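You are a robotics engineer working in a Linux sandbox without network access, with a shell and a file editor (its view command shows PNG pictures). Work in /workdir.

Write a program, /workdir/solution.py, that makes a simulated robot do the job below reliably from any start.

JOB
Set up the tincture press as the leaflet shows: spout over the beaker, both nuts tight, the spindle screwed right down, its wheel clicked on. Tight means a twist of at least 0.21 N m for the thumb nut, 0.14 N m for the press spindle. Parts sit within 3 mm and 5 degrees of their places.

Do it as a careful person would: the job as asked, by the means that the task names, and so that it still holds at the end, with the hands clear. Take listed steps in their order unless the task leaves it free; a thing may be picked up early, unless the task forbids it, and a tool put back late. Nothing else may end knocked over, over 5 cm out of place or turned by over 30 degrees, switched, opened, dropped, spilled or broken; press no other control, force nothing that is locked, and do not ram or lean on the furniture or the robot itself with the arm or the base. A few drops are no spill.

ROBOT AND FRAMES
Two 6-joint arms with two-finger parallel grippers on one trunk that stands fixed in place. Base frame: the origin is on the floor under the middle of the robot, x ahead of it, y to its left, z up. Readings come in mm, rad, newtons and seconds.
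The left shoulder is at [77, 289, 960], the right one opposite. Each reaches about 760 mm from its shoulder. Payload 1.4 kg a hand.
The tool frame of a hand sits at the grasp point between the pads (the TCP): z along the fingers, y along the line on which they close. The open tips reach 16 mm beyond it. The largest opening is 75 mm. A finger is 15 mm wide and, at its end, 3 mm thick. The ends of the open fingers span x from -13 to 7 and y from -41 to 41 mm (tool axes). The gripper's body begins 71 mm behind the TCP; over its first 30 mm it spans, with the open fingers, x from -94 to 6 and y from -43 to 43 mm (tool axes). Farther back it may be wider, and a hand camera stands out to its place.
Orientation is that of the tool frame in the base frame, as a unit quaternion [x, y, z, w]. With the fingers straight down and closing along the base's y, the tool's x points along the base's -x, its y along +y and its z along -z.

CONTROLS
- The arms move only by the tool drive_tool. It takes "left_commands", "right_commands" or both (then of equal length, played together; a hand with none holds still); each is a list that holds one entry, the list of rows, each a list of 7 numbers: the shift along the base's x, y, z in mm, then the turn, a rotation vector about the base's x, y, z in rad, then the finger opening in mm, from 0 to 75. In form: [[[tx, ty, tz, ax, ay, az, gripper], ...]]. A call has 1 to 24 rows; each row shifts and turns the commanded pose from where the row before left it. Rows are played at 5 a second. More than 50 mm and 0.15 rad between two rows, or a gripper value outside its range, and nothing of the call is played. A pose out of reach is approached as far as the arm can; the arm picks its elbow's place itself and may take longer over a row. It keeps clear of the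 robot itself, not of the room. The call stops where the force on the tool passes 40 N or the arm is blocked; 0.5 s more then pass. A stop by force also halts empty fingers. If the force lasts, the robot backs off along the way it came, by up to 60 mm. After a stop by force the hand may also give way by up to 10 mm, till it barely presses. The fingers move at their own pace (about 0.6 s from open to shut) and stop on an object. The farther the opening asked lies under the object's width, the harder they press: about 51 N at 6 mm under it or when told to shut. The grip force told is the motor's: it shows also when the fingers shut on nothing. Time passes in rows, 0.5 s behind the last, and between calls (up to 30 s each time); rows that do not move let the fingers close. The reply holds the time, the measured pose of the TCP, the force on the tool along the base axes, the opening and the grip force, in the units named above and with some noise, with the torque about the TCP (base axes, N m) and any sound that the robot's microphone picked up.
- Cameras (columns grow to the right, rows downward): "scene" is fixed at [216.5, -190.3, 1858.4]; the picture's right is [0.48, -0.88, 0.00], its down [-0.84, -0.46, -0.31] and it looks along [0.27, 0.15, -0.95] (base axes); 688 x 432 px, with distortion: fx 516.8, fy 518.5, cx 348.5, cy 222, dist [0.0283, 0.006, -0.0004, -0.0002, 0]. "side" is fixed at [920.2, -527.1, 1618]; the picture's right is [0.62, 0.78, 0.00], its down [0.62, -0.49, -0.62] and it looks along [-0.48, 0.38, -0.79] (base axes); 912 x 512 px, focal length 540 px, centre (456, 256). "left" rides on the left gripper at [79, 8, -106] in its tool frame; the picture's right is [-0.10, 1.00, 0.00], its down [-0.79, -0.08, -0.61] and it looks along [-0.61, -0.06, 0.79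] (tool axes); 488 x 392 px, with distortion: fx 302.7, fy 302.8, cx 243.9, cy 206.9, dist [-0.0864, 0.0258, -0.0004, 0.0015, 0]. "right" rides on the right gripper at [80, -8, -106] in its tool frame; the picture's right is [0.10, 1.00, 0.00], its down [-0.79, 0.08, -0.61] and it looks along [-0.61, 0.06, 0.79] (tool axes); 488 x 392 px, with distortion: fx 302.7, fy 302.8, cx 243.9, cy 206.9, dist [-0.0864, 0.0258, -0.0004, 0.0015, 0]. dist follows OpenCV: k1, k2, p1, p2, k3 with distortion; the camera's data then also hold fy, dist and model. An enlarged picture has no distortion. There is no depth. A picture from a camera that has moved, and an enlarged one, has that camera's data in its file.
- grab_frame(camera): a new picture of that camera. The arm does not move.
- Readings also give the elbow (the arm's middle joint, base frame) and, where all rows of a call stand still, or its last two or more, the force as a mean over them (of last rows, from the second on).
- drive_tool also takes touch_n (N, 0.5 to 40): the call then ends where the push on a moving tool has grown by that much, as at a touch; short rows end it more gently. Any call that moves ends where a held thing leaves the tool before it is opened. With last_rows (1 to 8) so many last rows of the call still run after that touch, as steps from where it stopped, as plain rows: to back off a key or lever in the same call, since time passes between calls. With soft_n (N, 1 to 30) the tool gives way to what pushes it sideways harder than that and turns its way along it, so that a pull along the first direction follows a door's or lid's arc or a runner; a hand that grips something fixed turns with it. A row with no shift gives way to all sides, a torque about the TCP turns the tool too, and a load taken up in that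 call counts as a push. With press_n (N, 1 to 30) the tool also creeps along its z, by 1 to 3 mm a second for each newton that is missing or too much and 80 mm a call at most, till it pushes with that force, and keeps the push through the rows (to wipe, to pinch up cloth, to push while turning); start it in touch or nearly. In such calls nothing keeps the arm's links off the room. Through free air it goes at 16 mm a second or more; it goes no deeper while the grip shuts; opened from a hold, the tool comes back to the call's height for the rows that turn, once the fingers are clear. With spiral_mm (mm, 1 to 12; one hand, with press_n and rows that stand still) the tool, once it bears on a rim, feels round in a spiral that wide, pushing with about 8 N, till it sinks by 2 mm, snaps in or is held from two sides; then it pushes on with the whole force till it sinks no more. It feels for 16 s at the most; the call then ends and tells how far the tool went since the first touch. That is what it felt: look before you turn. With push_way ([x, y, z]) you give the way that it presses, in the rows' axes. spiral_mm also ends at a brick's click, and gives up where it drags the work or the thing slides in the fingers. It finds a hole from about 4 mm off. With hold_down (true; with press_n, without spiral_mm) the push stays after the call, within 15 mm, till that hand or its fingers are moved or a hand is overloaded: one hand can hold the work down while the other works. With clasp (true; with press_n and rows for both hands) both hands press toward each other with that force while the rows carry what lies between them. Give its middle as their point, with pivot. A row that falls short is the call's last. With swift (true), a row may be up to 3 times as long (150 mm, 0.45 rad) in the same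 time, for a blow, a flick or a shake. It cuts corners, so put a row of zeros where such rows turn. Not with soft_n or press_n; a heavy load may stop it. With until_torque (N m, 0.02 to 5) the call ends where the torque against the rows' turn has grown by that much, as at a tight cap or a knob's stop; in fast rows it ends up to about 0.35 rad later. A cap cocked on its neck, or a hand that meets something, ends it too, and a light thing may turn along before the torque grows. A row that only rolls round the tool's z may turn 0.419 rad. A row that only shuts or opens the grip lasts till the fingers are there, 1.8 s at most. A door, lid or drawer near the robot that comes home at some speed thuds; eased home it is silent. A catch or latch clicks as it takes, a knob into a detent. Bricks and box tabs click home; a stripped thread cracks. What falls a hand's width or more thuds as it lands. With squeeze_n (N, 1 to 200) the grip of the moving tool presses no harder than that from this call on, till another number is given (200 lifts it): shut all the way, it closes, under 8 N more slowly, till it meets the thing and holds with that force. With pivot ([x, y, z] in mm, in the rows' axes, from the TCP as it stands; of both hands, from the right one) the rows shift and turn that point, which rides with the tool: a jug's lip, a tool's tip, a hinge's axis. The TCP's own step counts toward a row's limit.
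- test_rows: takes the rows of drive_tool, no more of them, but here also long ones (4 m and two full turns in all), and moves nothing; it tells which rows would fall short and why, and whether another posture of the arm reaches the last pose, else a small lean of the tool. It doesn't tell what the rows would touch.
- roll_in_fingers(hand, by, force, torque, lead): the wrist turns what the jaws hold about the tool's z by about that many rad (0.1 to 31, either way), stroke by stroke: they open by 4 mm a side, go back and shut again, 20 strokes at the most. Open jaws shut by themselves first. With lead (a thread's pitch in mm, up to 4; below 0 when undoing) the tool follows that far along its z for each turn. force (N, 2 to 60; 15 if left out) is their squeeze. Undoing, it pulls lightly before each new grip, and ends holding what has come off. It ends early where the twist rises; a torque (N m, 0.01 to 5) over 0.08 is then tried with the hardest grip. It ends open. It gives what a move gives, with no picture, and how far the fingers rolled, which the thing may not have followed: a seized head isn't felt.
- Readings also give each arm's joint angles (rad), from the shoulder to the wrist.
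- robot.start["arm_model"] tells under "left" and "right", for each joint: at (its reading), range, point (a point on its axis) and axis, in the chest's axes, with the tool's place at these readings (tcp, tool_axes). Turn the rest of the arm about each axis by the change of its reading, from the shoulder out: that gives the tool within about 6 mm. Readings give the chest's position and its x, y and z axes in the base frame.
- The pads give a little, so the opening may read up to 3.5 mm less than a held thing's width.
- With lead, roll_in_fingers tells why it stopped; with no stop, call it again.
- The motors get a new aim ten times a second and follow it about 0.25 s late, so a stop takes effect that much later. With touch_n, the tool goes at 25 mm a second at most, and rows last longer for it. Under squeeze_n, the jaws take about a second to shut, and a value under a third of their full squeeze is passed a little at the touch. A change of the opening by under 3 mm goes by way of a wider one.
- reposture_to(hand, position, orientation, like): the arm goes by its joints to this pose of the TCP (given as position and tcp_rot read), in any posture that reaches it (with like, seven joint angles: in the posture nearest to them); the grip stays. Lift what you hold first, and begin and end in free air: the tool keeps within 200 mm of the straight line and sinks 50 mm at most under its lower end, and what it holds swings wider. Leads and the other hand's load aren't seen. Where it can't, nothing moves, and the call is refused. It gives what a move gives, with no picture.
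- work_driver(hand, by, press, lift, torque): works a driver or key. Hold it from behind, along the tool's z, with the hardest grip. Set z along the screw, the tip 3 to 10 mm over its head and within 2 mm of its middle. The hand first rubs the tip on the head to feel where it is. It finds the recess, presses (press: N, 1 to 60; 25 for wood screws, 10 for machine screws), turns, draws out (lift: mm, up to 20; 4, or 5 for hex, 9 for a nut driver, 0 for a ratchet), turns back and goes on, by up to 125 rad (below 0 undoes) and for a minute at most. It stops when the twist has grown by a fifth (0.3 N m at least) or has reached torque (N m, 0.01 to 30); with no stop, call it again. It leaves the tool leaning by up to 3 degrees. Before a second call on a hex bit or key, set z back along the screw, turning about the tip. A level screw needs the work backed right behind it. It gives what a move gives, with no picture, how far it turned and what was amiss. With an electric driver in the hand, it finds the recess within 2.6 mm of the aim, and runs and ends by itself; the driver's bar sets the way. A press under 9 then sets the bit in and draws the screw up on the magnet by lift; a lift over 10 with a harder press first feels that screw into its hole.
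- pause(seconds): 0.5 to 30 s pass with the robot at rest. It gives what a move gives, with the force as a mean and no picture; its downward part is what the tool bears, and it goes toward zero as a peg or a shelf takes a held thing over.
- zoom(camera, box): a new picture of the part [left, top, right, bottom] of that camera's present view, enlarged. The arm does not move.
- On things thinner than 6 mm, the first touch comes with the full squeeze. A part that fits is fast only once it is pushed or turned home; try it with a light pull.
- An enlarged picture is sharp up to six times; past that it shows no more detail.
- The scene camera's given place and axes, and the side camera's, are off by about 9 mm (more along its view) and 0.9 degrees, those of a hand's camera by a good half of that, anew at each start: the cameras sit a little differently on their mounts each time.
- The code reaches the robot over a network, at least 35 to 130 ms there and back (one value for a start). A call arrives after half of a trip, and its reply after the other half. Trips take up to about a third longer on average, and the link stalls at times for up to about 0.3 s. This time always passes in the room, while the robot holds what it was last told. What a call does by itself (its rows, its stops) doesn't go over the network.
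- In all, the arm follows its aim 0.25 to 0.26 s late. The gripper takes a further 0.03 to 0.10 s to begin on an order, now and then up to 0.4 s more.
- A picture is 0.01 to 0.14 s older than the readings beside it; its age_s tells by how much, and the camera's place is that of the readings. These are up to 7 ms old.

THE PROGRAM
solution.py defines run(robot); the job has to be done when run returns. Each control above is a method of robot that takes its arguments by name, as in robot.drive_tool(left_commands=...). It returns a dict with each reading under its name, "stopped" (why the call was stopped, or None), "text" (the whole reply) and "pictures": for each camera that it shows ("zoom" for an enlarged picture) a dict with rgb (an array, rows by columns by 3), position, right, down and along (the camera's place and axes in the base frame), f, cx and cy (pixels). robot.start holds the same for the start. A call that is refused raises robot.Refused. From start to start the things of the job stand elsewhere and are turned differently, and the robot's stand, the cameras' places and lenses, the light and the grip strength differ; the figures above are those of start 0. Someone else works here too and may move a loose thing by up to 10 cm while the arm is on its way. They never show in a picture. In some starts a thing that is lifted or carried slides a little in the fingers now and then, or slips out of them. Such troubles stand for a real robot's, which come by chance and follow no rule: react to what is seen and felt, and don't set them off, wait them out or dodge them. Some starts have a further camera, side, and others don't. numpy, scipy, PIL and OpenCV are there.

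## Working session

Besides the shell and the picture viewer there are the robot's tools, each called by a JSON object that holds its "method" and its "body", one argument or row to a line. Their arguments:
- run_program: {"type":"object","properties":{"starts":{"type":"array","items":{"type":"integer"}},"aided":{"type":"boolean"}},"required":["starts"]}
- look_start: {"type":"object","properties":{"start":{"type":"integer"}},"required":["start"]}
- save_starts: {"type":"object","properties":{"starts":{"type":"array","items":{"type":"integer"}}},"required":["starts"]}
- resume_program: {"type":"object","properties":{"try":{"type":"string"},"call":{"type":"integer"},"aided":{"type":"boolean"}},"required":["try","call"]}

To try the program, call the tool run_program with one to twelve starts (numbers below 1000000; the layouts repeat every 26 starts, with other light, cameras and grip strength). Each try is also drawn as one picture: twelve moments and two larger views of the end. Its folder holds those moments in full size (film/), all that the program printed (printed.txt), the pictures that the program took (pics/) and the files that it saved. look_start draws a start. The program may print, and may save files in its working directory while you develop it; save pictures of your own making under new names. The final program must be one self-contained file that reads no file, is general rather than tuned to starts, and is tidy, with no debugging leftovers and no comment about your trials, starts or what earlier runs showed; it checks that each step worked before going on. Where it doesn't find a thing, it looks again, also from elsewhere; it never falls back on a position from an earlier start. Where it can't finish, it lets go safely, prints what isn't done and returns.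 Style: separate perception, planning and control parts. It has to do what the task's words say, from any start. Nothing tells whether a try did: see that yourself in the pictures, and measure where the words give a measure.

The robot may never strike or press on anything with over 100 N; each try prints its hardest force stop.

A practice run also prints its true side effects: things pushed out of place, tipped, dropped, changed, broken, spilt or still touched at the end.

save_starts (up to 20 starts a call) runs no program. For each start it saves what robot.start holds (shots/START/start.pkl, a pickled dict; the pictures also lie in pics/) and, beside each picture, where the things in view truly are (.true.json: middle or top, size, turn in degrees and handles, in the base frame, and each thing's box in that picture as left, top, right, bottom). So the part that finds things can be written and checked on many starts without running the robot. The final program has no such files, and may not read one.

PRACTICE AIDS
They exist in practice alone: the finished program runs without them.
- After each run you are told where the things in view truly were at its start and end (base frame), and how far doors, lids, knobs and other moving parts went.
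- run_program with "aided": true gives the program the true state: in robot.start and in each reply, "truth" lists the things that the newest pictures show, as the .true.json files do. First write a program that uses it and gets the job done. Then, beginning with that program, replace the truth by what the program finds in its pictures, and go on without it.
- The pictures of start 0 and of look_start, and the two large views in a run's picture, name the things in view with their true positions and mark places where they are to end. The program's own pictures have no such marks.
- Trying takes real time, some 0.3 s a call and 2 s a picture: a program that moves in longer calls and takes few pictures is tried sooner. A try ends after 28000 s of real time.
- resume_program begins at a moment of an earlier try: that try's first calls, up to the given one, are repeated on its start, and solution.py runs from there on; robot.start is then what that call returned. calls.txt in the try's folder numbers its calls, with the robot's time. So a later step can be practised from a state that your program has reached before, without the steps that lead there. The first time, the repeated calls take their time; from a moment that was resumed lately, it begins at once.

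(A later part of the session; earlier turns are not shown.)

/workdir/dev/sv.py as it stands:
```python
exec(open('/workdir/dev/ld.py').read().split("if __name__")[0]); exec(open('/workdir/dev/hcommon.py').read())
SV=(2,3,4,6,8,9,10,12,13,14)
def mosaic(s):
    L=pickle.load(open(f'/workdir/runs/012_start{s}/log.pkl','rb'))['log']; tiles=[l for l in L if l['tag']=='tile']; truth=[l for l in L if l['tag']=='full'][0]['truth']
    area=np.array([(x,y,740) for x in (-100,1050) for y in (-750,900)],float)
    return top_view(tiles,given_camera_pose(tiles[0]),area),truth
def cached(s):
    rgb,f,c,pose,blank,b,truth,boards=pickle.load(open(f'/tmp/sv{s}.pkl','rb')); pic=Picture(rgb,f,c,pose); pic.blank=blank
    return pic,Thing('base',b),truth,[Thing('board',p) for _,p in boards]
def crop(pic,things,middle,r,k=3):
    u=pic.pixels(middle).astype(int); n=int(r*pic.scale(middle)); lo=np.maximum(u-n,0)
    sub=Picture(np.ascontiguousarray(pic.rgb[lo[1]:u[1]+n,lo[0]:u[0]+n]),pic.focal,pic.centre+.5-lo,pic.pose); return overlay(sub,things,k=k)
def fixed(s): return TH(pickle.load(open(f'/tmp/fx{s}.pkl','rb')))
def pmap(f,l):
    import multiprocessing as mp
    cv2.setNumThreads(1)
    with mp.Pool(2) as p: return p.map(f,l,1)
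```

```bash
cd /workdir; export OMP_NUM_THREADS=1; sed -i 's/for _ in range(2):/for _ in range(3):/' dev/dry.py; timeout 570 python3 dev/dry.py 2>&1 | cut -c1-400
```

```text
1: n=13 awk 0.0 |beak l12 c3|stra l0 c6|pan l0 c4|bask l0 c2|pouc l-30 c17|ram l0 c4|slee r-15 c5|slee r-30 c6|bar r-15 c7|nut r-15 c11 s180|nut r-30 c16 s112|spin r-30 c10 s135|whee r34 c6 5s
0: n=13 awk 76.2 pull left [-193.   52.] tilt62 blk ['basket', 'pouch'] -> 1.5 (6s) |beak l-15 c4|stra l12 c7|pan l0 c9|bask l0 c2|pouc l0 c8|ram l12 c5|slee r-15 c5|slee l-15 c5|bar r-30 c19|nut r-15 c12 s165|nut l-30 c19 s165|spin r-30 c14 s97|whee r-30 c6 11s
2: n=13 awk 23.2 pull right [-87. -50.] tilt62 blk ['sleeve'] -> 0.3 (4s) |beak l-30 c5|stra r0 c7|pan l-29 c12|bask l-30 c8|pouc re r0 c8|ram r0 c4|slee r-15 c5|slee r-30 c5|bar r-15 c11|nut r-15 c11 s180|nut r-15 c11 s172|spin re r-30 c10 s149|whee r24 c5 8s
3: n=13 awk 6.1 pull left [-20.  35.] tilt62 blk [] -> 0.7 (1s) |beak l-15 c4|stra l0 c7|pan re l0 c6|bask l0 c2|pouc l0 c7|ram l-30 c7|slee l12 c5|slee re r-15 c5|bar r-30 c10|nut l-15 c11 s180|nut r-15 c11 s172|spin r-30 c12 s112|whee r34 c6 7s
4: n=13 awk 6.2 pull left [-20.  35.] tilt62 blk [] -> 4.3 (1s) pull left [ -0. -40.] tilt62 blk [] -> 1.6 (2s) |beak l-30 c4|stra l12 c8|pan re l-29 c9|bask l-30 c4|pouc re r0 c8|ram l-30 c6|slee re r-15 c5|slee re r-15 c5|bar re l-30 c8|nut r-15 c12 s149|nut r-15 c12 s157|spin r-30 c10 s142|whee r24 c8 10s
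6: n=13 awk 0.9 |beak l-15 c3|stra l12 c7|pan re l0 c6|bask l0 c2|pouc l0 c7|ram l0 c4|slee l12 c5|slee l-30 c5|bar re l-15 c8|nut l-15 c11 s180|nut l-30 c13 s149|spin re l-30 c10 s149|whee re l-15 c5 7s
5: n=13 awk 79.1 pull right [-97. -26.] tilt62 blk ['strainer'] -> 13.4 (3s) pull right [ -0. -40.] tilt62 blk [] -> 9.0 (4s) NOPULL |beak r0 c2|stra l-30 c8|pan re r0 c4|bask re r-15 c3|pouc re r12 c8|ram re r0 c5|slee r-15 c5|slee re r-30 c5|bar r-15 c8|nut r0 c9 s180|nut r-30 c18 s90|spin r-30 c12 s135|whee r-30 c6 12s
7: n=13 awk 61.2 pull right [-200.    0.] tilt62 blk ['strainer'] -> 0.5 (3s) |beak l-30 c7|stra r0 c6|pan r-30 c11|bask l-30 c4|pouc l34 c12|ram r0 c5|slee r-15 c5|slee r-15 c5|bar r-15 c8|nut r-15 c12 s157|nut r-15 c11 s180|spin re r-15 c11 s127|whee r-15 c5 6s
8: n=13 awk 6.9 pull right [-42.  42.] tilt62 blk [] -> 0.2 (3s) |beak l0 c2|stra l0 c6|pan l-30 c9|bask l0 c2|pouc l0 c6|ram l12 c5|slee l-15 c5|slee r-30 c5|bar re l-15 c7|nut l-30 c13 s157|nut l-30 c12 s180|spin r-30 c17 s74|whee r-30 c6 8s
9: n=13 awk 14.9 pull left [-52. -30.] tilt62 blk ['beaker'] -> 1.6 (5s) |beak r0 c2|stra r-30 c8|pan l0 c6|bask l-30 c6|pouc l24 c8|ram r0 c4|slee r24 c7|slee r12 c4|bar r-15 c7|nut r-30 c14 s142|nut r0 c9 s180|spin r-30 c10 s149|whee r-15 c5 12s
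10: n=13 awk 0.0 |beak l12 c2|stra l0 c7|pan l0 c6|bask l0 c2|pouc l0 c6|ram l0 c4|slee re l0 c4|slee re l-15 c5|bar l-30 c10|nut l0 c9 s180|nut right10 l-15 c11 s180|spin re l0 c7 s180|whee l-30 c6 10s
12: n=13 awk 0.9 |beak l24 c4|stra r0 c6|pan l0 c17|bask l0 c2|pouc l0 c7|ram l0 c4|slee l-30 c5|slee r-30 c5|bar re l-15 c7|nut re l-15 c14 s127|nut r-30 c17 s97|spin re l-15 c9 s157|whee r-30 c7 14s
11: n=13 awk 21.5 pull left [-87. -50.] tilt62 blk ['strainer'] -> 0.5 (9s) |beak l12 c3|stra r0 c6|pan re r0 c4|bask l45 c6|pouc l34 c10|ram l-30 c6|slee r-15 c5|slee r-15 c5|bar re r-15 c8|nut r0 c9 s180|nut r-15 c13 s142|spin r-30 c10 s142|whee r-15 c5 29s
13: n=13 awk 32.7 pull left [-135.   36.] tilt62 blk ['ram'] -> 0.0 (9s) |beak l0 c3|stra l0 c6|pan l0 c12|bask l0 c2|pouc l0 c6|ram l0 c4|slee r-15 c5|slee right NONE|bar r12 c7|nut l0 c9 s180|nut l-30 c13 s165|spin r-30 c10 s135|whee r24 c5 23s
14: n=13 awk 0.9 |beak l12 c3|stra l0 c7|pan re l0 c4|bask l0 c2|pouc l0 c7|ram l0 c5|slee r12 c5|slee r-30 c9|bar r-15 c9|nut r0 c9 s180|nut r-30 c15 s135|spin r-30 c10 s142|whee r-15 c5 11s
15: n=13 awk 3.1 pull right [ 0. 60.] tilt62 blk [] -> 0.7 (1s) |beak l-15 c3|stra l-30 c8|pan l0 c6|bask l0 c3|pouc l0 c8|ram l0 c4|slee r-30 c5|slee r-30 c5|bar re l-15 c8|nut l-30 c13 s149|nut r-15 c14 s180|spin r-30 c11 s127|whee r34 c6 6s
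```

```bash
cd /workdir; wc -l src/*.py
```

```text
    29 src/00_head.py
   396 src/10_geom.py
   278 src/20_vision.py
   205 src/30_survey.py
   150 src/40_kin.py
   547 src/50_plan.py
   256 src/60_arm.py
   266 src/70_room.py
   341 src/80_skills.py
   205 src/90_job.py
  2673 total
```

```bash
cd /workdir; cat src/00_head.py src/10_geom.py src/50_plan.py
```

```text
"""Sets up the tincture press with two arms.

Geometry    rigid motions and the shapes of the parts and of the hand
Perception  finds the parts and measures their poses by fitting their outlines to pictures
Planning    arm model, clearance, choice of grasps, paths and the place for the base
Control     arm motions, the single skills and the job

Lengths are in mm, angles in rad; a pose is a 4 x 4 matrix in the base frame.
"""
import heapq
import itertools
from collections import Counter
from contextlib import suppress
from functools import cache, cached_property, partial

import cv2
import numpy as np
from scipy.optimize import least_squares
from scipy.spatial.transform import Rotation


class Setback(Exception):
    """A step did not work out; it may be tried again."""


class Blocked(Setback):
    """An arm was stopped by what it met."""


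# ======================================================================================
# Geometry
# ======================================================================================

TABLE = 740.0
BOARD_TOP = TABLE + 8.0
UP = np.array([0.0, 0.0, 1.0])
norm, inverse = np.linalg.norm, np.linalg.inv


def shift(x=0.0, y=0.0, z=0.0):
    """Translation; the arguments may be arrays."""
    x, y, z = np.broadcast_arrays(x, y, z)
    pose = np.zeros(x.shape + (4, 4)) + np.eye(4)
    pose[..., 0, 3], pose[..., 1, 3], pose[..., 2, 3] = x, y, z
    return pose


def spin(axis, angle):
    """Rotation about 'x', 'y' or 'z'; the angle may be an array."""
    i, j = {'x': (1, 2), 'y': (2, 0), 'z': (0, 1)}[axis]
    pose = np.zeros(np.shape(angle) + (4, 4)) + np.eye(4)
    pose[..., i, i] = pose[..., j, j] = np.cos(angle)
    pose[..., j, i] = np.sin(angle)
    pose[..., i, j] = -np.sin(angle)
    return pose


def yaws(count, whole=2 * np.pi):
    return spin('z', np.arange(count) * whole / count)


def motion(vector):
    """Pose from a rotation vector and a shift."""
    pose = shift(*vector[3:])
    pose[:3, :3] = Rotation.from_rotvec(vector[:3]).as_matrix()
    return pose


def as_vector(pose):
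    return np.concatenate([Rotation.from_matrix(pose[..., :3, :3]).as_rotvec(), pose[..., :3, 3]], -1)


def apply(pose, points):
    """Points (n, 3) under one pose or under an array of poses."""
    return np.asarray(points, float) @ np.swapaxes(pose[..., :3, :3], -1, -2) + pose[..., None, :3, 3]


def box_corners(low, high):
    return np.array(list(itertools.product(*zip(low, high))), float)


def place(pose, point=(0.0, 0.0, 0.0)):
    return pose[..., :3, :3] @ np.asarray(point, float) + pose[..., :3, 3]


def heading(pose):
    return np.arctan2(pose[..., 1, 0], pose[..., 0, 0])


def lean(pose):
    """Angle between the z axis of a pose and the vertical."""
    return np.arccos(np.clip(pose[..., 2, 2], -1, 1))


def wrap(angle):
    return (angle + np.pi) % (2 * np.pi) - np.pi


def turned_about(point, rotation_vector):
    return shift(*point) @ motion(np.r_[rotation_vector, 0, 0, 0]) @ shift(*-np.asarray(point))


def between(first, last, count):
    """Poses on the straight way from first (left out) to last."""
    step = as_vector(inverse(first) @ last)
    return np.array([first @ motion(step * k / count) for k in range(1, count + 1)])


def lathe(*profile, at=(0.0, 0.0)):
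    """A turned body, given by the corners (radius, height) of its section, anticlockwise."""
    return np.array(profile, float), np.array(at, float)


def ring(x, y, radius, z, step):
    """Points on a level circle, and its directions there."""
    a = np.linspace(0, 2 * np.pi, max(10, int(2 * np.pi * radius / step)), endpoint=False)
    return np.c_[x + radius * np.cos(a), y + radius * np.sin(a), z + 0 * a], np.c_[-np.sin(a), np.cos(a), 0 * a]


class Shape:
    """A rigid body of turned pieces, boxes and further edges (wires), with its origin in the middle of its foot."""

    def __init__(self, lathes=(), boxes=(), wires=()):
        self.boxes = np.array(boxes, float).reshape(-1, 2, 3)
        self.lines = [pair for wire in wires for pair in zip(np.array(wire, float), np.array(wire[1:], float))]
        for box, k, i, j in itertools.product(self.boxes, range(3), range(2), range(2)):
            line = box.copy()
            line[:, k - 1], line[:, k - 2] = box[i, k - 1], box[j, k - 2]
            self.lines.append(line)
        circles, self.bends, flanks, tubes = [], [], [], []
        for profile, at in lathes:
            pairs = list(zip(profile, np.roll(profile, -1, 0)))
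            normals = [np.array([b[1] - a[1], a[0] - b[0]]) / norm(b - a) for a, b in pairs]
            for (r, z), before, after in zip(profile, np.roll(normals, 1, 0), normals):
                if r > 0 and before @ after > 0.9:
                    self.bends.append(((*at, r, z), np.array([before, after])))
                elif r > 0:
                    circles.append((*at, r, z))
            flanks += [(*at, *a, *b) for a, b in pairs if b[1] > a[1] and min(a[0], b[0]) > 0]
            levels = np.unique(profile[:, 1])
            for low, high in zip(levels, levels[1:]):
                walls = [(a, b) for a, b in pairs if min(a[1], b[1]) <= low and max(a[1], b[1]) >= high]
                slices = 1 + int(max(abs(a[0] - b[0]) for a, b in walls) / 3)
                cuts = np.linspace(low, high, slices + 1)
                for z0, z1 in zip(cuts, cuts[1:]):
                    radii = np.sort([[a[0] + (b[0] - a[0]) * (z - a[1]) / (b[1] - a[1]) for a, b in walls]
                                     for z in (z0, z1)])
                    inner, outer = radii[:, 0].max(), radii[:, -1].min()
                    tubes.append((*at, min(inner, outer - 0.7), outer, z0, z1))
        self.circles, self.flanks = np.reshape(circles, (-1, 4)), np.reshape(flanks, (-1, 6))
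        self.tubes = np.reshape(tubes, (-1, 6))
        self.samples = {}
        points = np.vstack([self.creases(3.0)[0]] + [ring(*circle, 3.0)[0] for circle, _ in self.bends])
        self.skin = points
        self.middle = (points.min(0) + points.max(0)) / 2
        self.radius = norm(points - self.middle, axis=1).max()
        self.height = points[:, 2].max()
        self.spread = norm(points[:, :2], axis=1).max()
        self.symmetric = not self.lines and not self.circles[:, :2].any()
        self.looks = yaws(1)

    def creases(self, step):
        """Points on the sharp edges, and the directions of the edges there."""
        if step not in self.samples:
            rings = [ring(*circle, step) for circle in self.circles]
            points, tangents = [entry[0] for entry in rings], [entry[1] for entry in rings]
            for first, last in self.lines:
                count = max(1, int(norm(last - first) / step))
                points.append(first + (np.arange(count)[:, None] + 0.5) / count * (last - first))
                tangents.append(np.tile((last - first) / norm(last - first), (count, 1)))
            self.samples[step] = np.vstack(points), np.vstack(tangents)
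        return self.samples[step]

    def outline(self, eye, step):
        """The creases together with the silhouettes of the turned pieces as seen from eye."""
        points, tangents = ([part] for part in self.creases(step))
        for circle, normals in self.bends:
            round_points, along = ring(*circle, step)
            view = eye - round_points
            facing = np.c_[(view * np.cross(along, UP)).sum(1), view[:, 2]] @ normals.T
            points.append(round_points[facing.prod(1) < 0])
            tangents.append(along[facing.prod(1) < 0])
        for x, y, r0, z0, r1, z1 in self.flanks:
            cosine = (r0 + (r1 - r0) * (eye[2] - z0) / (z1 - z0)) / (np.hypot(eye[0] - x, eye[1] - y) + 1e-9)
            count = int(np.hypot(r1 - r0, z1 - z0) / step)
            if abs(cosine) < 1 and count:
                for a in np.arctan2(eye[1] - y, eye[0] - x) + np.arccos(cosine) * np.array([1, -1]):
                    out = np.array([np.cos(a), np.sin(a), 0])
                    way = (r1 - r0) * out + (z1 - z0) * UP
                    points.append([x, y, z0] + r0 * out + (np.arange(count)[:, None] + 0.5) / count * way)
                    tangents.append(np.tile(way / norm(way), (count, 1)))
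        return np.vstack(points), np.vstack(tangents)

    def hides(self, points, eye, skin=0.15):
        """Which of the points have a piece of the body between them and the eye."""
        ray = (eye - points)[:, None] + 1e-9
        start = points[:, None]
        hidden = np.zeros(len(points), bool)
        if len(self.tubes):
            inner, outer, low, high = self.tubes[:, 2:].T
            ends = np.stack([(low + skin - start[..., 2]), (high - skin - start[..., 2])]) / ray[..., 2]
            near, far = np.maximum(ends.min(0), 0), np.minimum(ends.max(0), 1)
            off = start[..., :2] - self.tubes[:, :2]
            a, b, c = (ray[..., :2] ** 2).sum(-1), (off * ray[..., :2]).sum(-1), (off ** 2).sum(-1)
            least, first, last = (c + t * (2 * b + t * a) for t in (np.clip(-b / a, near, far), near, far))
            beyond_bore = (inner == 0) | (np.maximum(first, last) > (inner + skin) ** 2)
            hidden |= ((near < far) & (least < (outer - skin) ** 2) & beyond_bore).any(1)
        if len(self.boxes):
            ends = np.stack([self.boxes[:, 0] + skin - start, self.boxes[:, 1] - skin - start]) / ray
            hidden |= (np.maximum(ends.min(0).max(-1), 0) < np.minimum(ends.max(0).min(-1), 1)).any(1)
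        return hidden

    def distance(self, points):
        """Signed distance of the points from the body."""
        least = np.full(len(points), np.inf)
        for x, y, inner, outer, low, high in self.tubes:
            r = np.hypot(points[:, 0] - x, points[:, 1] - y)
            across = np.maximum(r - outer, inner - r) if inner else r - outer
            along = np.maximum(points[:, 2] - high, low - points[:, 2])
            outside = np.hypot(np.maximum(across, 0), np.maximum(along, 0))
            least = np.minimum(least, outside + np.minimum(np.maximum(across, along), 0))
        for low, high in self.boxes:
            gap = np.maximum(points - high, low - points)
            least = np.minimum(least, norm(np.maximum(gap, 0), axis=1) + np.minimum(gap.max(1), 0))
        return least


class Star(Shape):
    """A turned body whose rims, each (radius of the tips, radius of the notches, height), have so many tips.

    It is handled like a round one; looks holds the turns about its axis in which it looks different.
    """

    def __init__(self, profile, rims, tips):
        super().__init__([lathe(*profile)])
        turns = yaws(2 * tips)
        corners = [[place(turn, (rim[k % 2], 0, rim[2])) for k, turn in enumerate(turns)] for rim in rims]
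        self.lines = [(wire[k - 1], wire[k]) for wire in corners for k in range(len(wire))]
        self.lines += [(low[k], high[k]) for low, high in zip(corners, corners[1:]) for k in range(0, len(low), 2)]
        self.circles = self.circles[self.circles[:, 2] < min(rim[1] for rim in rims) - 2]
        self.flanks, self.samples, self.looks = self.flanks[:1], {}, yaws(5, 2 * np.pi / tips)


class Easel(Shape):
    """A sheet that leans back over a foot plate; the room under it counts as filled."""

    def __init__(self, width, depth, height, top):
        x, y = width / 2, depth / 2
        super().__init__(wires=[[(-x, -y, 3), (x, -y, 3), (x, top, height), (-x, top, height), (-x, -y, 3)]])
        self.hull = Shape(boxes=[((-x, -y, 0), (x, y, height))])
        self.foot, self.normal = np.array([0, -y, 5]), np.array([0, -height, top + y]) / np.hypot(height, top + y)
        self.middle, self.radius = self.hull.middle, self.hull.radius

    def distance(self, points):
        return np.maximum(self.hull.distance(points), (points - self.foot) @ self.normal)


POST_X, POST_Y, POST_TOP, SHOULDER = 66.3, 31.3, 189.0, 103.8
RING_Y, PLATE, BEAKER_SEAT, PAN_SEAT = -39.3, 11.8, 14.0, 70.0
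POST = (0, PLATE), (9, PLATE), (9, SHOULDER), (4.9, SHOULDER), (4.9, POST_TOP), (0, POST_TOP)
BAR_SEAT, BAR_TOP, BUSH_TOP = 161.8, 15.8, 21.0
WHEEL_TIPS = 14

SHAPES = {
    'base': Shape([lathe(*POST, at=(POST_X, POST_Y)), lathe(*POST, at=(-POST_X, POST_Y)),
                   lathe((0, PLATE), (30, PLATE), (21.9, 23), (21.9, 60.5), (30, 69.3), (30, 74.9), (24.9, 74.9),
                         (24.9, PAN_SEAT), (0, PAN_SEAT), at=(0, POST_Y)),
                   lathe((23.3, PLATE), (26.9, PLATE), (26.9, 17.5), (23.3, 17.5), at=(0, RING_Y))],
                  [((-88, -69, 0), (88, 69, PLATE))]),
    'beaker': Shape([lathe((0, 0), (22, 0), (22, 42), (19.4, 42), (19.4, 3.6), (0, 3.6))]),
    'strainer': Shape([lathe((0, 0), (13, 0), (16, 6), (16, 14.6), (23.5, 14.6), (23.5, 23), (22.15, 23),
                             (22.15, 16), (14.7, 16), (14.7, 7), (9.5, 1.5), (0, 1.5))]),
    'pan': Shape([lathe((0, 0), (24, 0), (24, 5.5), (42, 5.5), (42, 23), (40.5, 23), (40.5, 10), (0, 10))],
                 [((7, -66.6, 7), (9.3, -41, 22.2)), ((-9.3, -66.6, 7), (-7, -41, 22.2))]),
    'basket': Shape([lathe((26.7, 0), (29, 0), (29, 56), (26.7, 56))]),
    'pouch': Shape([lathe((0, 0), (17, 0), (22.1, 2.4), (24.1, 8.5), (24.1, 35.5), (22.1, 41.6), (17, 44), (0, 44))]),
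    'ram': Shape([lathe((0, 0), (25.5, 0), (25.5, 12.6), (10.8, 12.6), (10.8, 34), (0, 34))]),
    'sleeve': Shape([lathe((6.2, 0), (9.9, 0), (9.9, 58), (6.2, 58))]),
    'bar': Shape([lathe((8.6, BAR_TOP), (13, BAR_TOP), (13, BUSH_TOP), (8.6, BUSH_TOP))]
                 + [lathe((5.7, 0), (5.71, 0), (5.7, BAR_TOP), at=(x, 0)) for x in (-POST_X, POST_X)],
                 [((-82, -15, 0), (82, 15, BAR_TOP))]),
    'nut': Shape([lathe((5.2, 0), (9, 0), (9, 4), (14.8, 4), (14.8, 16), (5.2, 16))]),
    'spindle': Shape([lathe((0, 0), (6.5, 0), (6.5, 44.7), (13.7, 44.7), (13.7, 56.8), (5.9, 56.8), (5.9, 67),
                            (0, 67))]),
    'wheel': Star([(0, 0), (12, 0), (12, 13.5), (26.6, 13.5), (26.6, 21.4), (23.9, 24), (0, 24)],
                  [(28.5, 26.6, 13.5), (28.5, 26.6, 21.4), (25.6, 23.9, 24)], WHEEL_TIPS),
    'board': Shape(boxes=[((-125, -160, 0), (125, 160, 8))]),
    'leaflet': Easel(420, 193, 265, 56),
    'ring': Shape([lathe((16.6, 0), (24, 0), (24, 17), (16.6, 17))]),
    'block': Shape([lathe((7.6, 23.9), (7.61, 23.9), (7.6, 24))], [((-20, -20, 0), (20, 20, 24))]),
    'pin': Shape([lathe((0, 0), (4.5, 0), (4.5, 14), (0, 14))]),
    'trunk': Shape([lathe((0, 860), (35, 860), (35, 1800), (0, 1800), at=(-60, 0))],
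                   [((-100, -415, 790), (162, 415, 858))]),
    'finger': Shape(wires=[[(5.8, 0, 15.1), (5.8, 2.7, 15.1), (5.8, 5.2, 1.1), (6, 7.4, -12), (6.2, 12.6, -24.9),
                            (6, 18.6, -38.9)],
                           [(-5.1, 0, 15.1), (-12.8, 0, 7.1), (-23.2, 0.3, -4.9), (-38, 1.4, -20.9), (-49, 2, -35)]]),
}


class Thing:
    """A body in the room, as far as it is known."""

    def __init__(self, kind, pose):
        self.kind, self.pose = kind, pose

    @property
    def shape(self):
        return SHAPES[self.kind]
< truncated lines 309-693 >
...ry, self.release, self.torque, self.pitch = entry, release, torque, pitch


STEPS = [Step('beaker in its ring', 'beaker', (0, RING_Y, BEAKER_SEAT), 3.5),
         Step('strainer on the beaker', 'strainer', (0, RING_Y, 41.4), 14.6),
         Step('pan on the pedestal', 'pan', (0, POST_Y, PAN_SEAT), 5),
         Step('basket in the pan', 'basket', (0, POST_Y, 80), 10),
         Step('pouch in the basket', 'pouch', (0, POST_Y, 80), 56, release=31),
         Step('ram on the pouch', 'ram', (0, POST_Y, 124), 12),
         Step('first sleeve on its post', 'sleeve', (POST_X, POST_Y, SHOULDER), POST_TOP - SHOULDER),
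         Step('second sleeve on its post', 'sleeve', (-POST_X, POST_Y, SHOULDER), POST_TOP - SHOULDER),
         Step('bar on the posts', 'bar', (0, POST_Y, BAR_SEAT), POST_TOP - BAR_SEAT),
         Step('first nut tight', 'nut', (POST_X, POST_Y, BAR_SEAT + BAR_TOP), 11.4, torque=0.21, pitch=1.5),
         Step('second nut tight', 'nut', (-POST_X, POST_Y, BAR_SEAT + BAR_TOP), 11.4, torque=0.21, pitch=1.5),
         Step('spindle screwed down', 'spindle', (0, POST_Y, 158), 24.8, torque=0.14, pitch=4.0),
         Step('wheel clicked on', 'wheel', (0, POST_Y, 214.8), 10.2)]
HOVER = 12.0


def put_at(model, step, seat, tool_in_part, width, things, strict=True):
    """How the hand can do a step with this hold on the part: (cost, pose of the seated part, stroke's angle)."""
    goal, rise = shift(z=step.release) @ seat, step.entry - step.release + HOVER
    if step.torque:
        pose, stroke = best_stroke(model, tool_in_part, width, goal, rise, things)
        return (20 / stroke if stroke > (1.2 if strict else 0.8) else np.inf), pose, stroke
    cost, pose = best_put(model, step.kind, tool_in_part, width, goal, rise, things, strict)
    return cost, shift(z=-step.release) @ pose, 0.0


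def finishing_grips(models, step, seat, things):
    """(cost, side, grip) for each way in which an arm can do a step."""
    found = []
    for (side, model), grip in itertools.product(models.items(), grips(step.kind)):
        cost = put_at(model, step, seat, grip.tools[0], grip.width, things)[0]
        if cost < np.inf:
            found.append((cost + grip.cost + tilt_cost(grip.tools[0]), side, grip))
    return cheapest_first(found)


def cheapest_first(entries):
    return sorted(entries, key=lambda entry: entry[0])


def cheapest_pick(models, part, choices, things):
    """Of the choices (cost, side, grip), the one that is cheapest with its pick: (cost, side, pick) or None."""
    best = None
    for cost, side, grip in choices:
        if best and cost + 0.6 >= best[0]:
            break
        pick = best_pick(models[side], part, grip, things)
        if pick and (best is None or cost + pick.cost < best[0]):
            best = cost + pick.cost, side, pick
    return best


FOOTPRINTS = {'bar': [(x, 0, 21) for x in range(-66, 67, 22)], 'pan': [(0, 0, 42), (0, -54, 16)]}


def free_places(part, things):
    """Level places on and between the boards with room for the part, as poses, and the gap round each."""
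    usual = part.shape.spread if upright(part) else part.shape.radius
    circles = np.array(FOOTPRINTS.get(part.kind, [(0, 0, usual)]), float)
    turns = yaws(1 if part.shape.symmetric else 12, 2 * np.pi / len(symmetries(part.kind)))
    frame = workplace(things)
    poses = (shift(*grid(frame, (-420, -150), (420, 250), 15).T)[:, None] @ turns).reshape(-1, 4, 4)
    centres, radii = apply(poses, circles * [1, 1, 0]), circles[:, 2]
    level = (abs(apply(inverse(frame), centres)[..., :2] - [0, 50]) + radii[:, None] < [440, 210]).all((1, 2))
    for board in (thing for thing in things if thing.kind == 'board'):
        inside = ([125, 160] - abs(apply(inverse(board.pose), centres)[..., :2])).min(-1)
        poses[inside[:, 0] > 0, 2, 3] = BOARD_TOP
        level &= (inside > 0.7 * radii + 6).all(1) | (inside < -radii - 12).all(1)
    poses, centres = poses[level], centres[level]
    others = [thing for thing in things if thing.kind != 'board']
    gaps = np.min([clearance(others, centres + height * UP, radii, 1e3) for height in (12, 40)], 0)
    return poses[gaps > 14], gaps[gaps > 14]


def possible_picks(models, part, tilts, things):
    """(cost, side, pick) for each way in which an arm can take the part where it is."""
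    picks = [(side, best_pick(model, part, grip, things))
             for side, model in models.items() for grip in grips(part.kind, tilts)]
    return cheapest_first((pick.cost + pick.grip.cost + tilt_cost(part.pose @ pick.tool), side, pick)
                          for side, pick in picks if pick)


def tilt_cost(tool):
    return 3 * (np.pi - lean(tool)) ** 2 + (tool[..., 2, 0] < -0.01)


def handy_places(models, sides, part, things, allowed=None):
    """(cost, pose) for places to set a part down within easy reach of these arms: the best first, each unlike."""
    poses, gaps = free_places(part, things)
    spots = place(poses)
    costs = 100 / gaps + norm(spots - part.middle, axis=1) / 400
    for side in sides:
        costs += (np.maximum(abs(norm((spots - place(models[side].root))[:, :2], axis=1) - 380) - 60, 0) / 60) ** 2
    if allowed and len(spots):
        costs[~allowed(spots)] = np.inf
    while costs.min(initial=np.inf) < np.inf:
        k = costs.argmin()
        yield costs[k], poses[k]
        costs[(norm(spots - spots[k], axis=1) < 50) & (abs(wrap(heading(poses) - heading(poses[k]))) < 0.1)] = np.inf


class Transfer:
    """Taking a part that has the pose start with a pick, and setting it down in the pose end."""

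    def __init__(self, cost, side, pick, start, end):
        self.cost, self.side, self.pick, self.start, self.end = cost, side, pick, start, end


def transfers(models, part, picks, sides, things, allowed=None):
    """Ways to set the part down upright where it is handy for these arms, the likeliest first."""
    tries = 20 if part.shape.symmetric else 120
    for _, (price, pose) in zip(range(tries), handy_places(models, sides, part, things, allowed)):
        cost, side, pick = cheapest_first(
            (cost + best_put(models[side], part.kind, pick.tool, pick.grip.width, pose, 20, things)[0], side, pick)
            for cost, side, pick in picks)[0]
        if cost < np.inf:
            yield Transfer(cost + price, side, pick, part.pose, pose)


def plan_regrasp(models, part, finishers, things, allowed=None, hops=2):
    """The first of up to so many transfers after which a finishing grip can take the part; or None."""
    picks, ways, stages = possible_picks(models, part, FAR_TILTS, things), [], []
    for picker, finisher in itertools.product(models, models):
        own = [entry for entry in picks if entry[1] == picker]
        if own and any(entry[1] == finisher for entry in finishers):
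            enough = len(ways) + (2 if part.shape.symmetric else 6)
            for way in transfers(models, part, own, (picker, finisher), things, allowed):
                second = cheapest_pick(models, Thing(part.kind, way.end), finishers, things)
                (ways if second else stages).append(way)
                way.cost += second[0] if second else 0
                if len(ways) == enough:
                    break
    if not ways and hops > 1:
        stages = sorted(stages, key=lambda way: way.cost)[:12]
        return next((way for way in stages if plan_regrasp(models, Thing(part.kind, way.end), finishers, things,
                                                           allowed, hops - 1)), None)
    return min(ways, key=lambda way: way.cost, default=None)


def turning_transfers(models, part, picks, angle, things):
    """Ways to set a part down so that it leans by angle, the cheapest first."""
    ways = []
    poses = resting_poses(part.kind, angle, yaws(24))
    poses = np.concatenate([poses, poses @ spin('z', np.pi)])
    for side, model in models.items():
        for _, (price, spot) in zip(range(3), handy_places(models, [side], part, things)):
            for cost, _, pick in (entry for entry in picks if entry[1] == side):
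                tools = spot @ poses @ pick.grip.tools[0]
                costs = stance_costs(model, tools, things, min(pick.grip.width + RELEASE_SPARE, 75), 20 * UP)
                costs += cost + price + tilt_cost(tools)
                ways += [Transfer(costs[k], side, pick, part.pose, spot @ poses[k])
                         for k in np.flatnonzero(costs < np.inf)]
    return sorted(ways, key=lambda way: way.cost)


def plan_righting(models, part, things, hops=2):
    """A transfer after which a fallen part is more upright, or lies so that it can be made so; or None.

    A squat part may be let go still leaning a little: it falls flat by itself.
    """
    variants = [part, reversed_part(part)] if part.kind in REVERSIBLE else [part]
    picks = [possible_picks(models, variant, ALL_TILTS, things) for variant in variants]
    present = lean(levelled(part))
    leeways = (0, 10, 20) if part.shape.height < 1.5 * part.shape.spread else (0,)

    def ways_to(angle):
        return sorted((way for variant, own in zip(variants, picks)
                       for way in turning_transfers(models, variant, own, angle, things)), key=lambda way: way.cost)

    for target, leeway in itertools.product(np.radians(RESTS[part.kind]), np.radians(leeways)):
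        if target < present - 0.1 and (ways := ways_to(target + leeway)):
            return ways[0]
    tried = []
    for way in ways_to(present) if hops > 1 else ():
        if len(tried) < 14 and all(norm(as_vector(inverse(pose) @ way.end) / ([0.6] * 3 + [90] * 3)) > 1
                                   for pose in tried):
            tried.append(way.end)
            if plan_righting(models, Thing(part.kind, way.end), things, hops - 1):
                return way
    return None


# ======================================================================================
# Planning: a better place for the base
# ======================================================================================

# Points of the base, and how far from a shoulder they may be for the hand to work there at ease.
WORK_POINTS = np.array([(POST_X, POST_Y, 0), (-POST_X, POST_Y, 0), (0, POST_Y, 0), (0, RING_Y, 0)])
EASY_REACH = np.array([435, 435, 405, 480])
PLATE_OUTLINE = np.array([(x, y, 6) for x in np.linspace(-88, 88, 9) for y in np.linspace(-69, 69, 7)
                          if abs(x) == 88 or abs(y) == 69])
TRAILING_LENGTH, NEAREST_TO_EDGE = 250.0, -200.0
POST_GRIP_HEIGHT, POST_OPENING = 82.0, 45.0


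def awkwardness(models, base):
    """How far outside easy reach the work on a base with this pose lies."""
    points = apply(base, WORK_POINTS)
    radii = np.array([norm((points - place(model.root))[..., :2], axis=-1) for model in models.values()])
    return (((np.maximum(radii - EASY_REACH, 0) + np.maximum(270 - radii, 0)) / 30) ** 2).min(0).sum(-1)


def trail(base, post, way, count=8):
    """The base's poses while one of its posts is pulled along a straight way: it swings in behind that post."""
    poses = [base]
    for _ in range(count):
        point = place(poses[-1], post)
        lead = (point - place(poses[-1])) * [1, 1, 0]
        turn = np.cross(lead / norm(lead), way / count) / TRAILING_LENGTH
        poses.append(shift(*way / count) @ turned_about(point, turn) @ poses[-1])
    return np.array(poses)


def plate_gaps(poses, thing):
    """The gap between a thing and the base's plate in each of the poses."""
    if thing.shape.radius > 150:
        points = apply(inverse(thing.pose) @ poses, PLATE_OUTLINE).reshape(-1, 3)
        return thing.shape.distance(points).reshape(len(poses), -1).min(1)
    beyond = abs(apply(inverse(poses) @ thing.pose, thing.shape.skin[::4])[..., :2]) - [88, 69]
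    return norm(np.maximum(beyond, 0), axis=-1).min(1)


def clear_of_plate(poses, margin, spots):
    beyond = abs(apply(inverse(poses), spots)[..., :2]) - [88, 69]
    return norm(np.maximum(beyond, 0), axis=-1).min(0) > margin


class Pull:
    """A way to drag the base: the tool's pose at a post, its shift, poses that the base may take, parts in its way."""

    def __init__(self, side, tool, post, way, poses, blockers):
        self.side, self.tool, self.post, self.way, self.poses, self.blockers = side, tool, post, way, poses, blockers
        self.back = -55 * tool[:3, 2] + 10 * UP
        self.end = poses[8] #DBG


def post_holds(models, base, post, way, things):
    """(cost, side, tool) of the best hold on a post for a pull, or None."""
    tools = np.concatenate([shift(*place(base.pose, post) + POST_GRIP_HEIGHT * UP) @ yaws(24)
                            @ spin('y', np.pi + tilt) @ shift(2, 0, -6) for tilt in np.radians((50, 62, -50, -62))])
    holds = []
    for side, model in models.items():
        costs = stance_costs(model, tools, things + [base], POST_OPENING, 10 * UP - 55 * tools[:, :3, 2])
        usable = np.flatnonzero(costs < np.inf)
        for share in (0.5, 1.0) if len(usable) else ():
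            costs[usable] += stance_costs(model, shift(*way * share) @ tools[usable], things, POST_OPENING,
                                          (25 * way / norm(way)) if share == 1 else -way / 2)
        holds.append((costs.min(), side, tools[costs.argmin()]))
    best = cheapest_first(holds)[0]
    return best if best[0] < np.inf else None


def plan_pull(models, base, things, parts):
    """The best pull that makes the base less awkward, or None; the parts may be cleared away for it."""
    fixed = [thing for thing in things if thing not in parts and thing is not base]
    to_workplace, present, pulls = inverse(workplace(things)), awkwardness(models, base.pose), []
    for post, length, turn in itertools.product(WORK_POINTS[:2], range(40, 221, 20), yaws(24)):
        way = length * turn[:3, 0]
        poses = trail(base.pose, post, way)
        cost = awkwardness(models, poses[-1])
        poses = np.concatenate([poses, [shift(*way / 2) @ base.pose, shift(*way) @ base.pose]])
        if cost > 0.7 * present or apply(to_workplace @ poses, PLATE_OUTLINE)[..., 1].min() < NEAREST_TO_EDGE:
            continue
        gaps = np.array([plate_gaps(poses, thing) for thing in fixed if thing.kind in ('board', 'leaflet')])
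        if (gaps.min(1) > np.minimum(14, gaps[:, 0] - 2)).all():
            blockers = [part for part in parts if (gap := plate_gaps(poses, part)).min() < min(20, gap[0] - 2)]
            pulls.append((cost + length / 100 + 1.5 * len(blockers), post, way, poses, blockers))
    best = None
    for attempt, (cost, post, way, poses, blockers) in enumerate(cheapest_first(pulls)):
        if attempt > 60 or (best and cost > best[0] - 1):
            break
        hold = post_holds(models, base, post, way, [thing for thing in things if thing not in (base, *blockers)])
        if hold and (best is None or cost + hold[0] / 4 < best[0]):
            best = cost + hold[0] / 4, Pull(hold[1], hold[2], post, way, poses, blockers)
```

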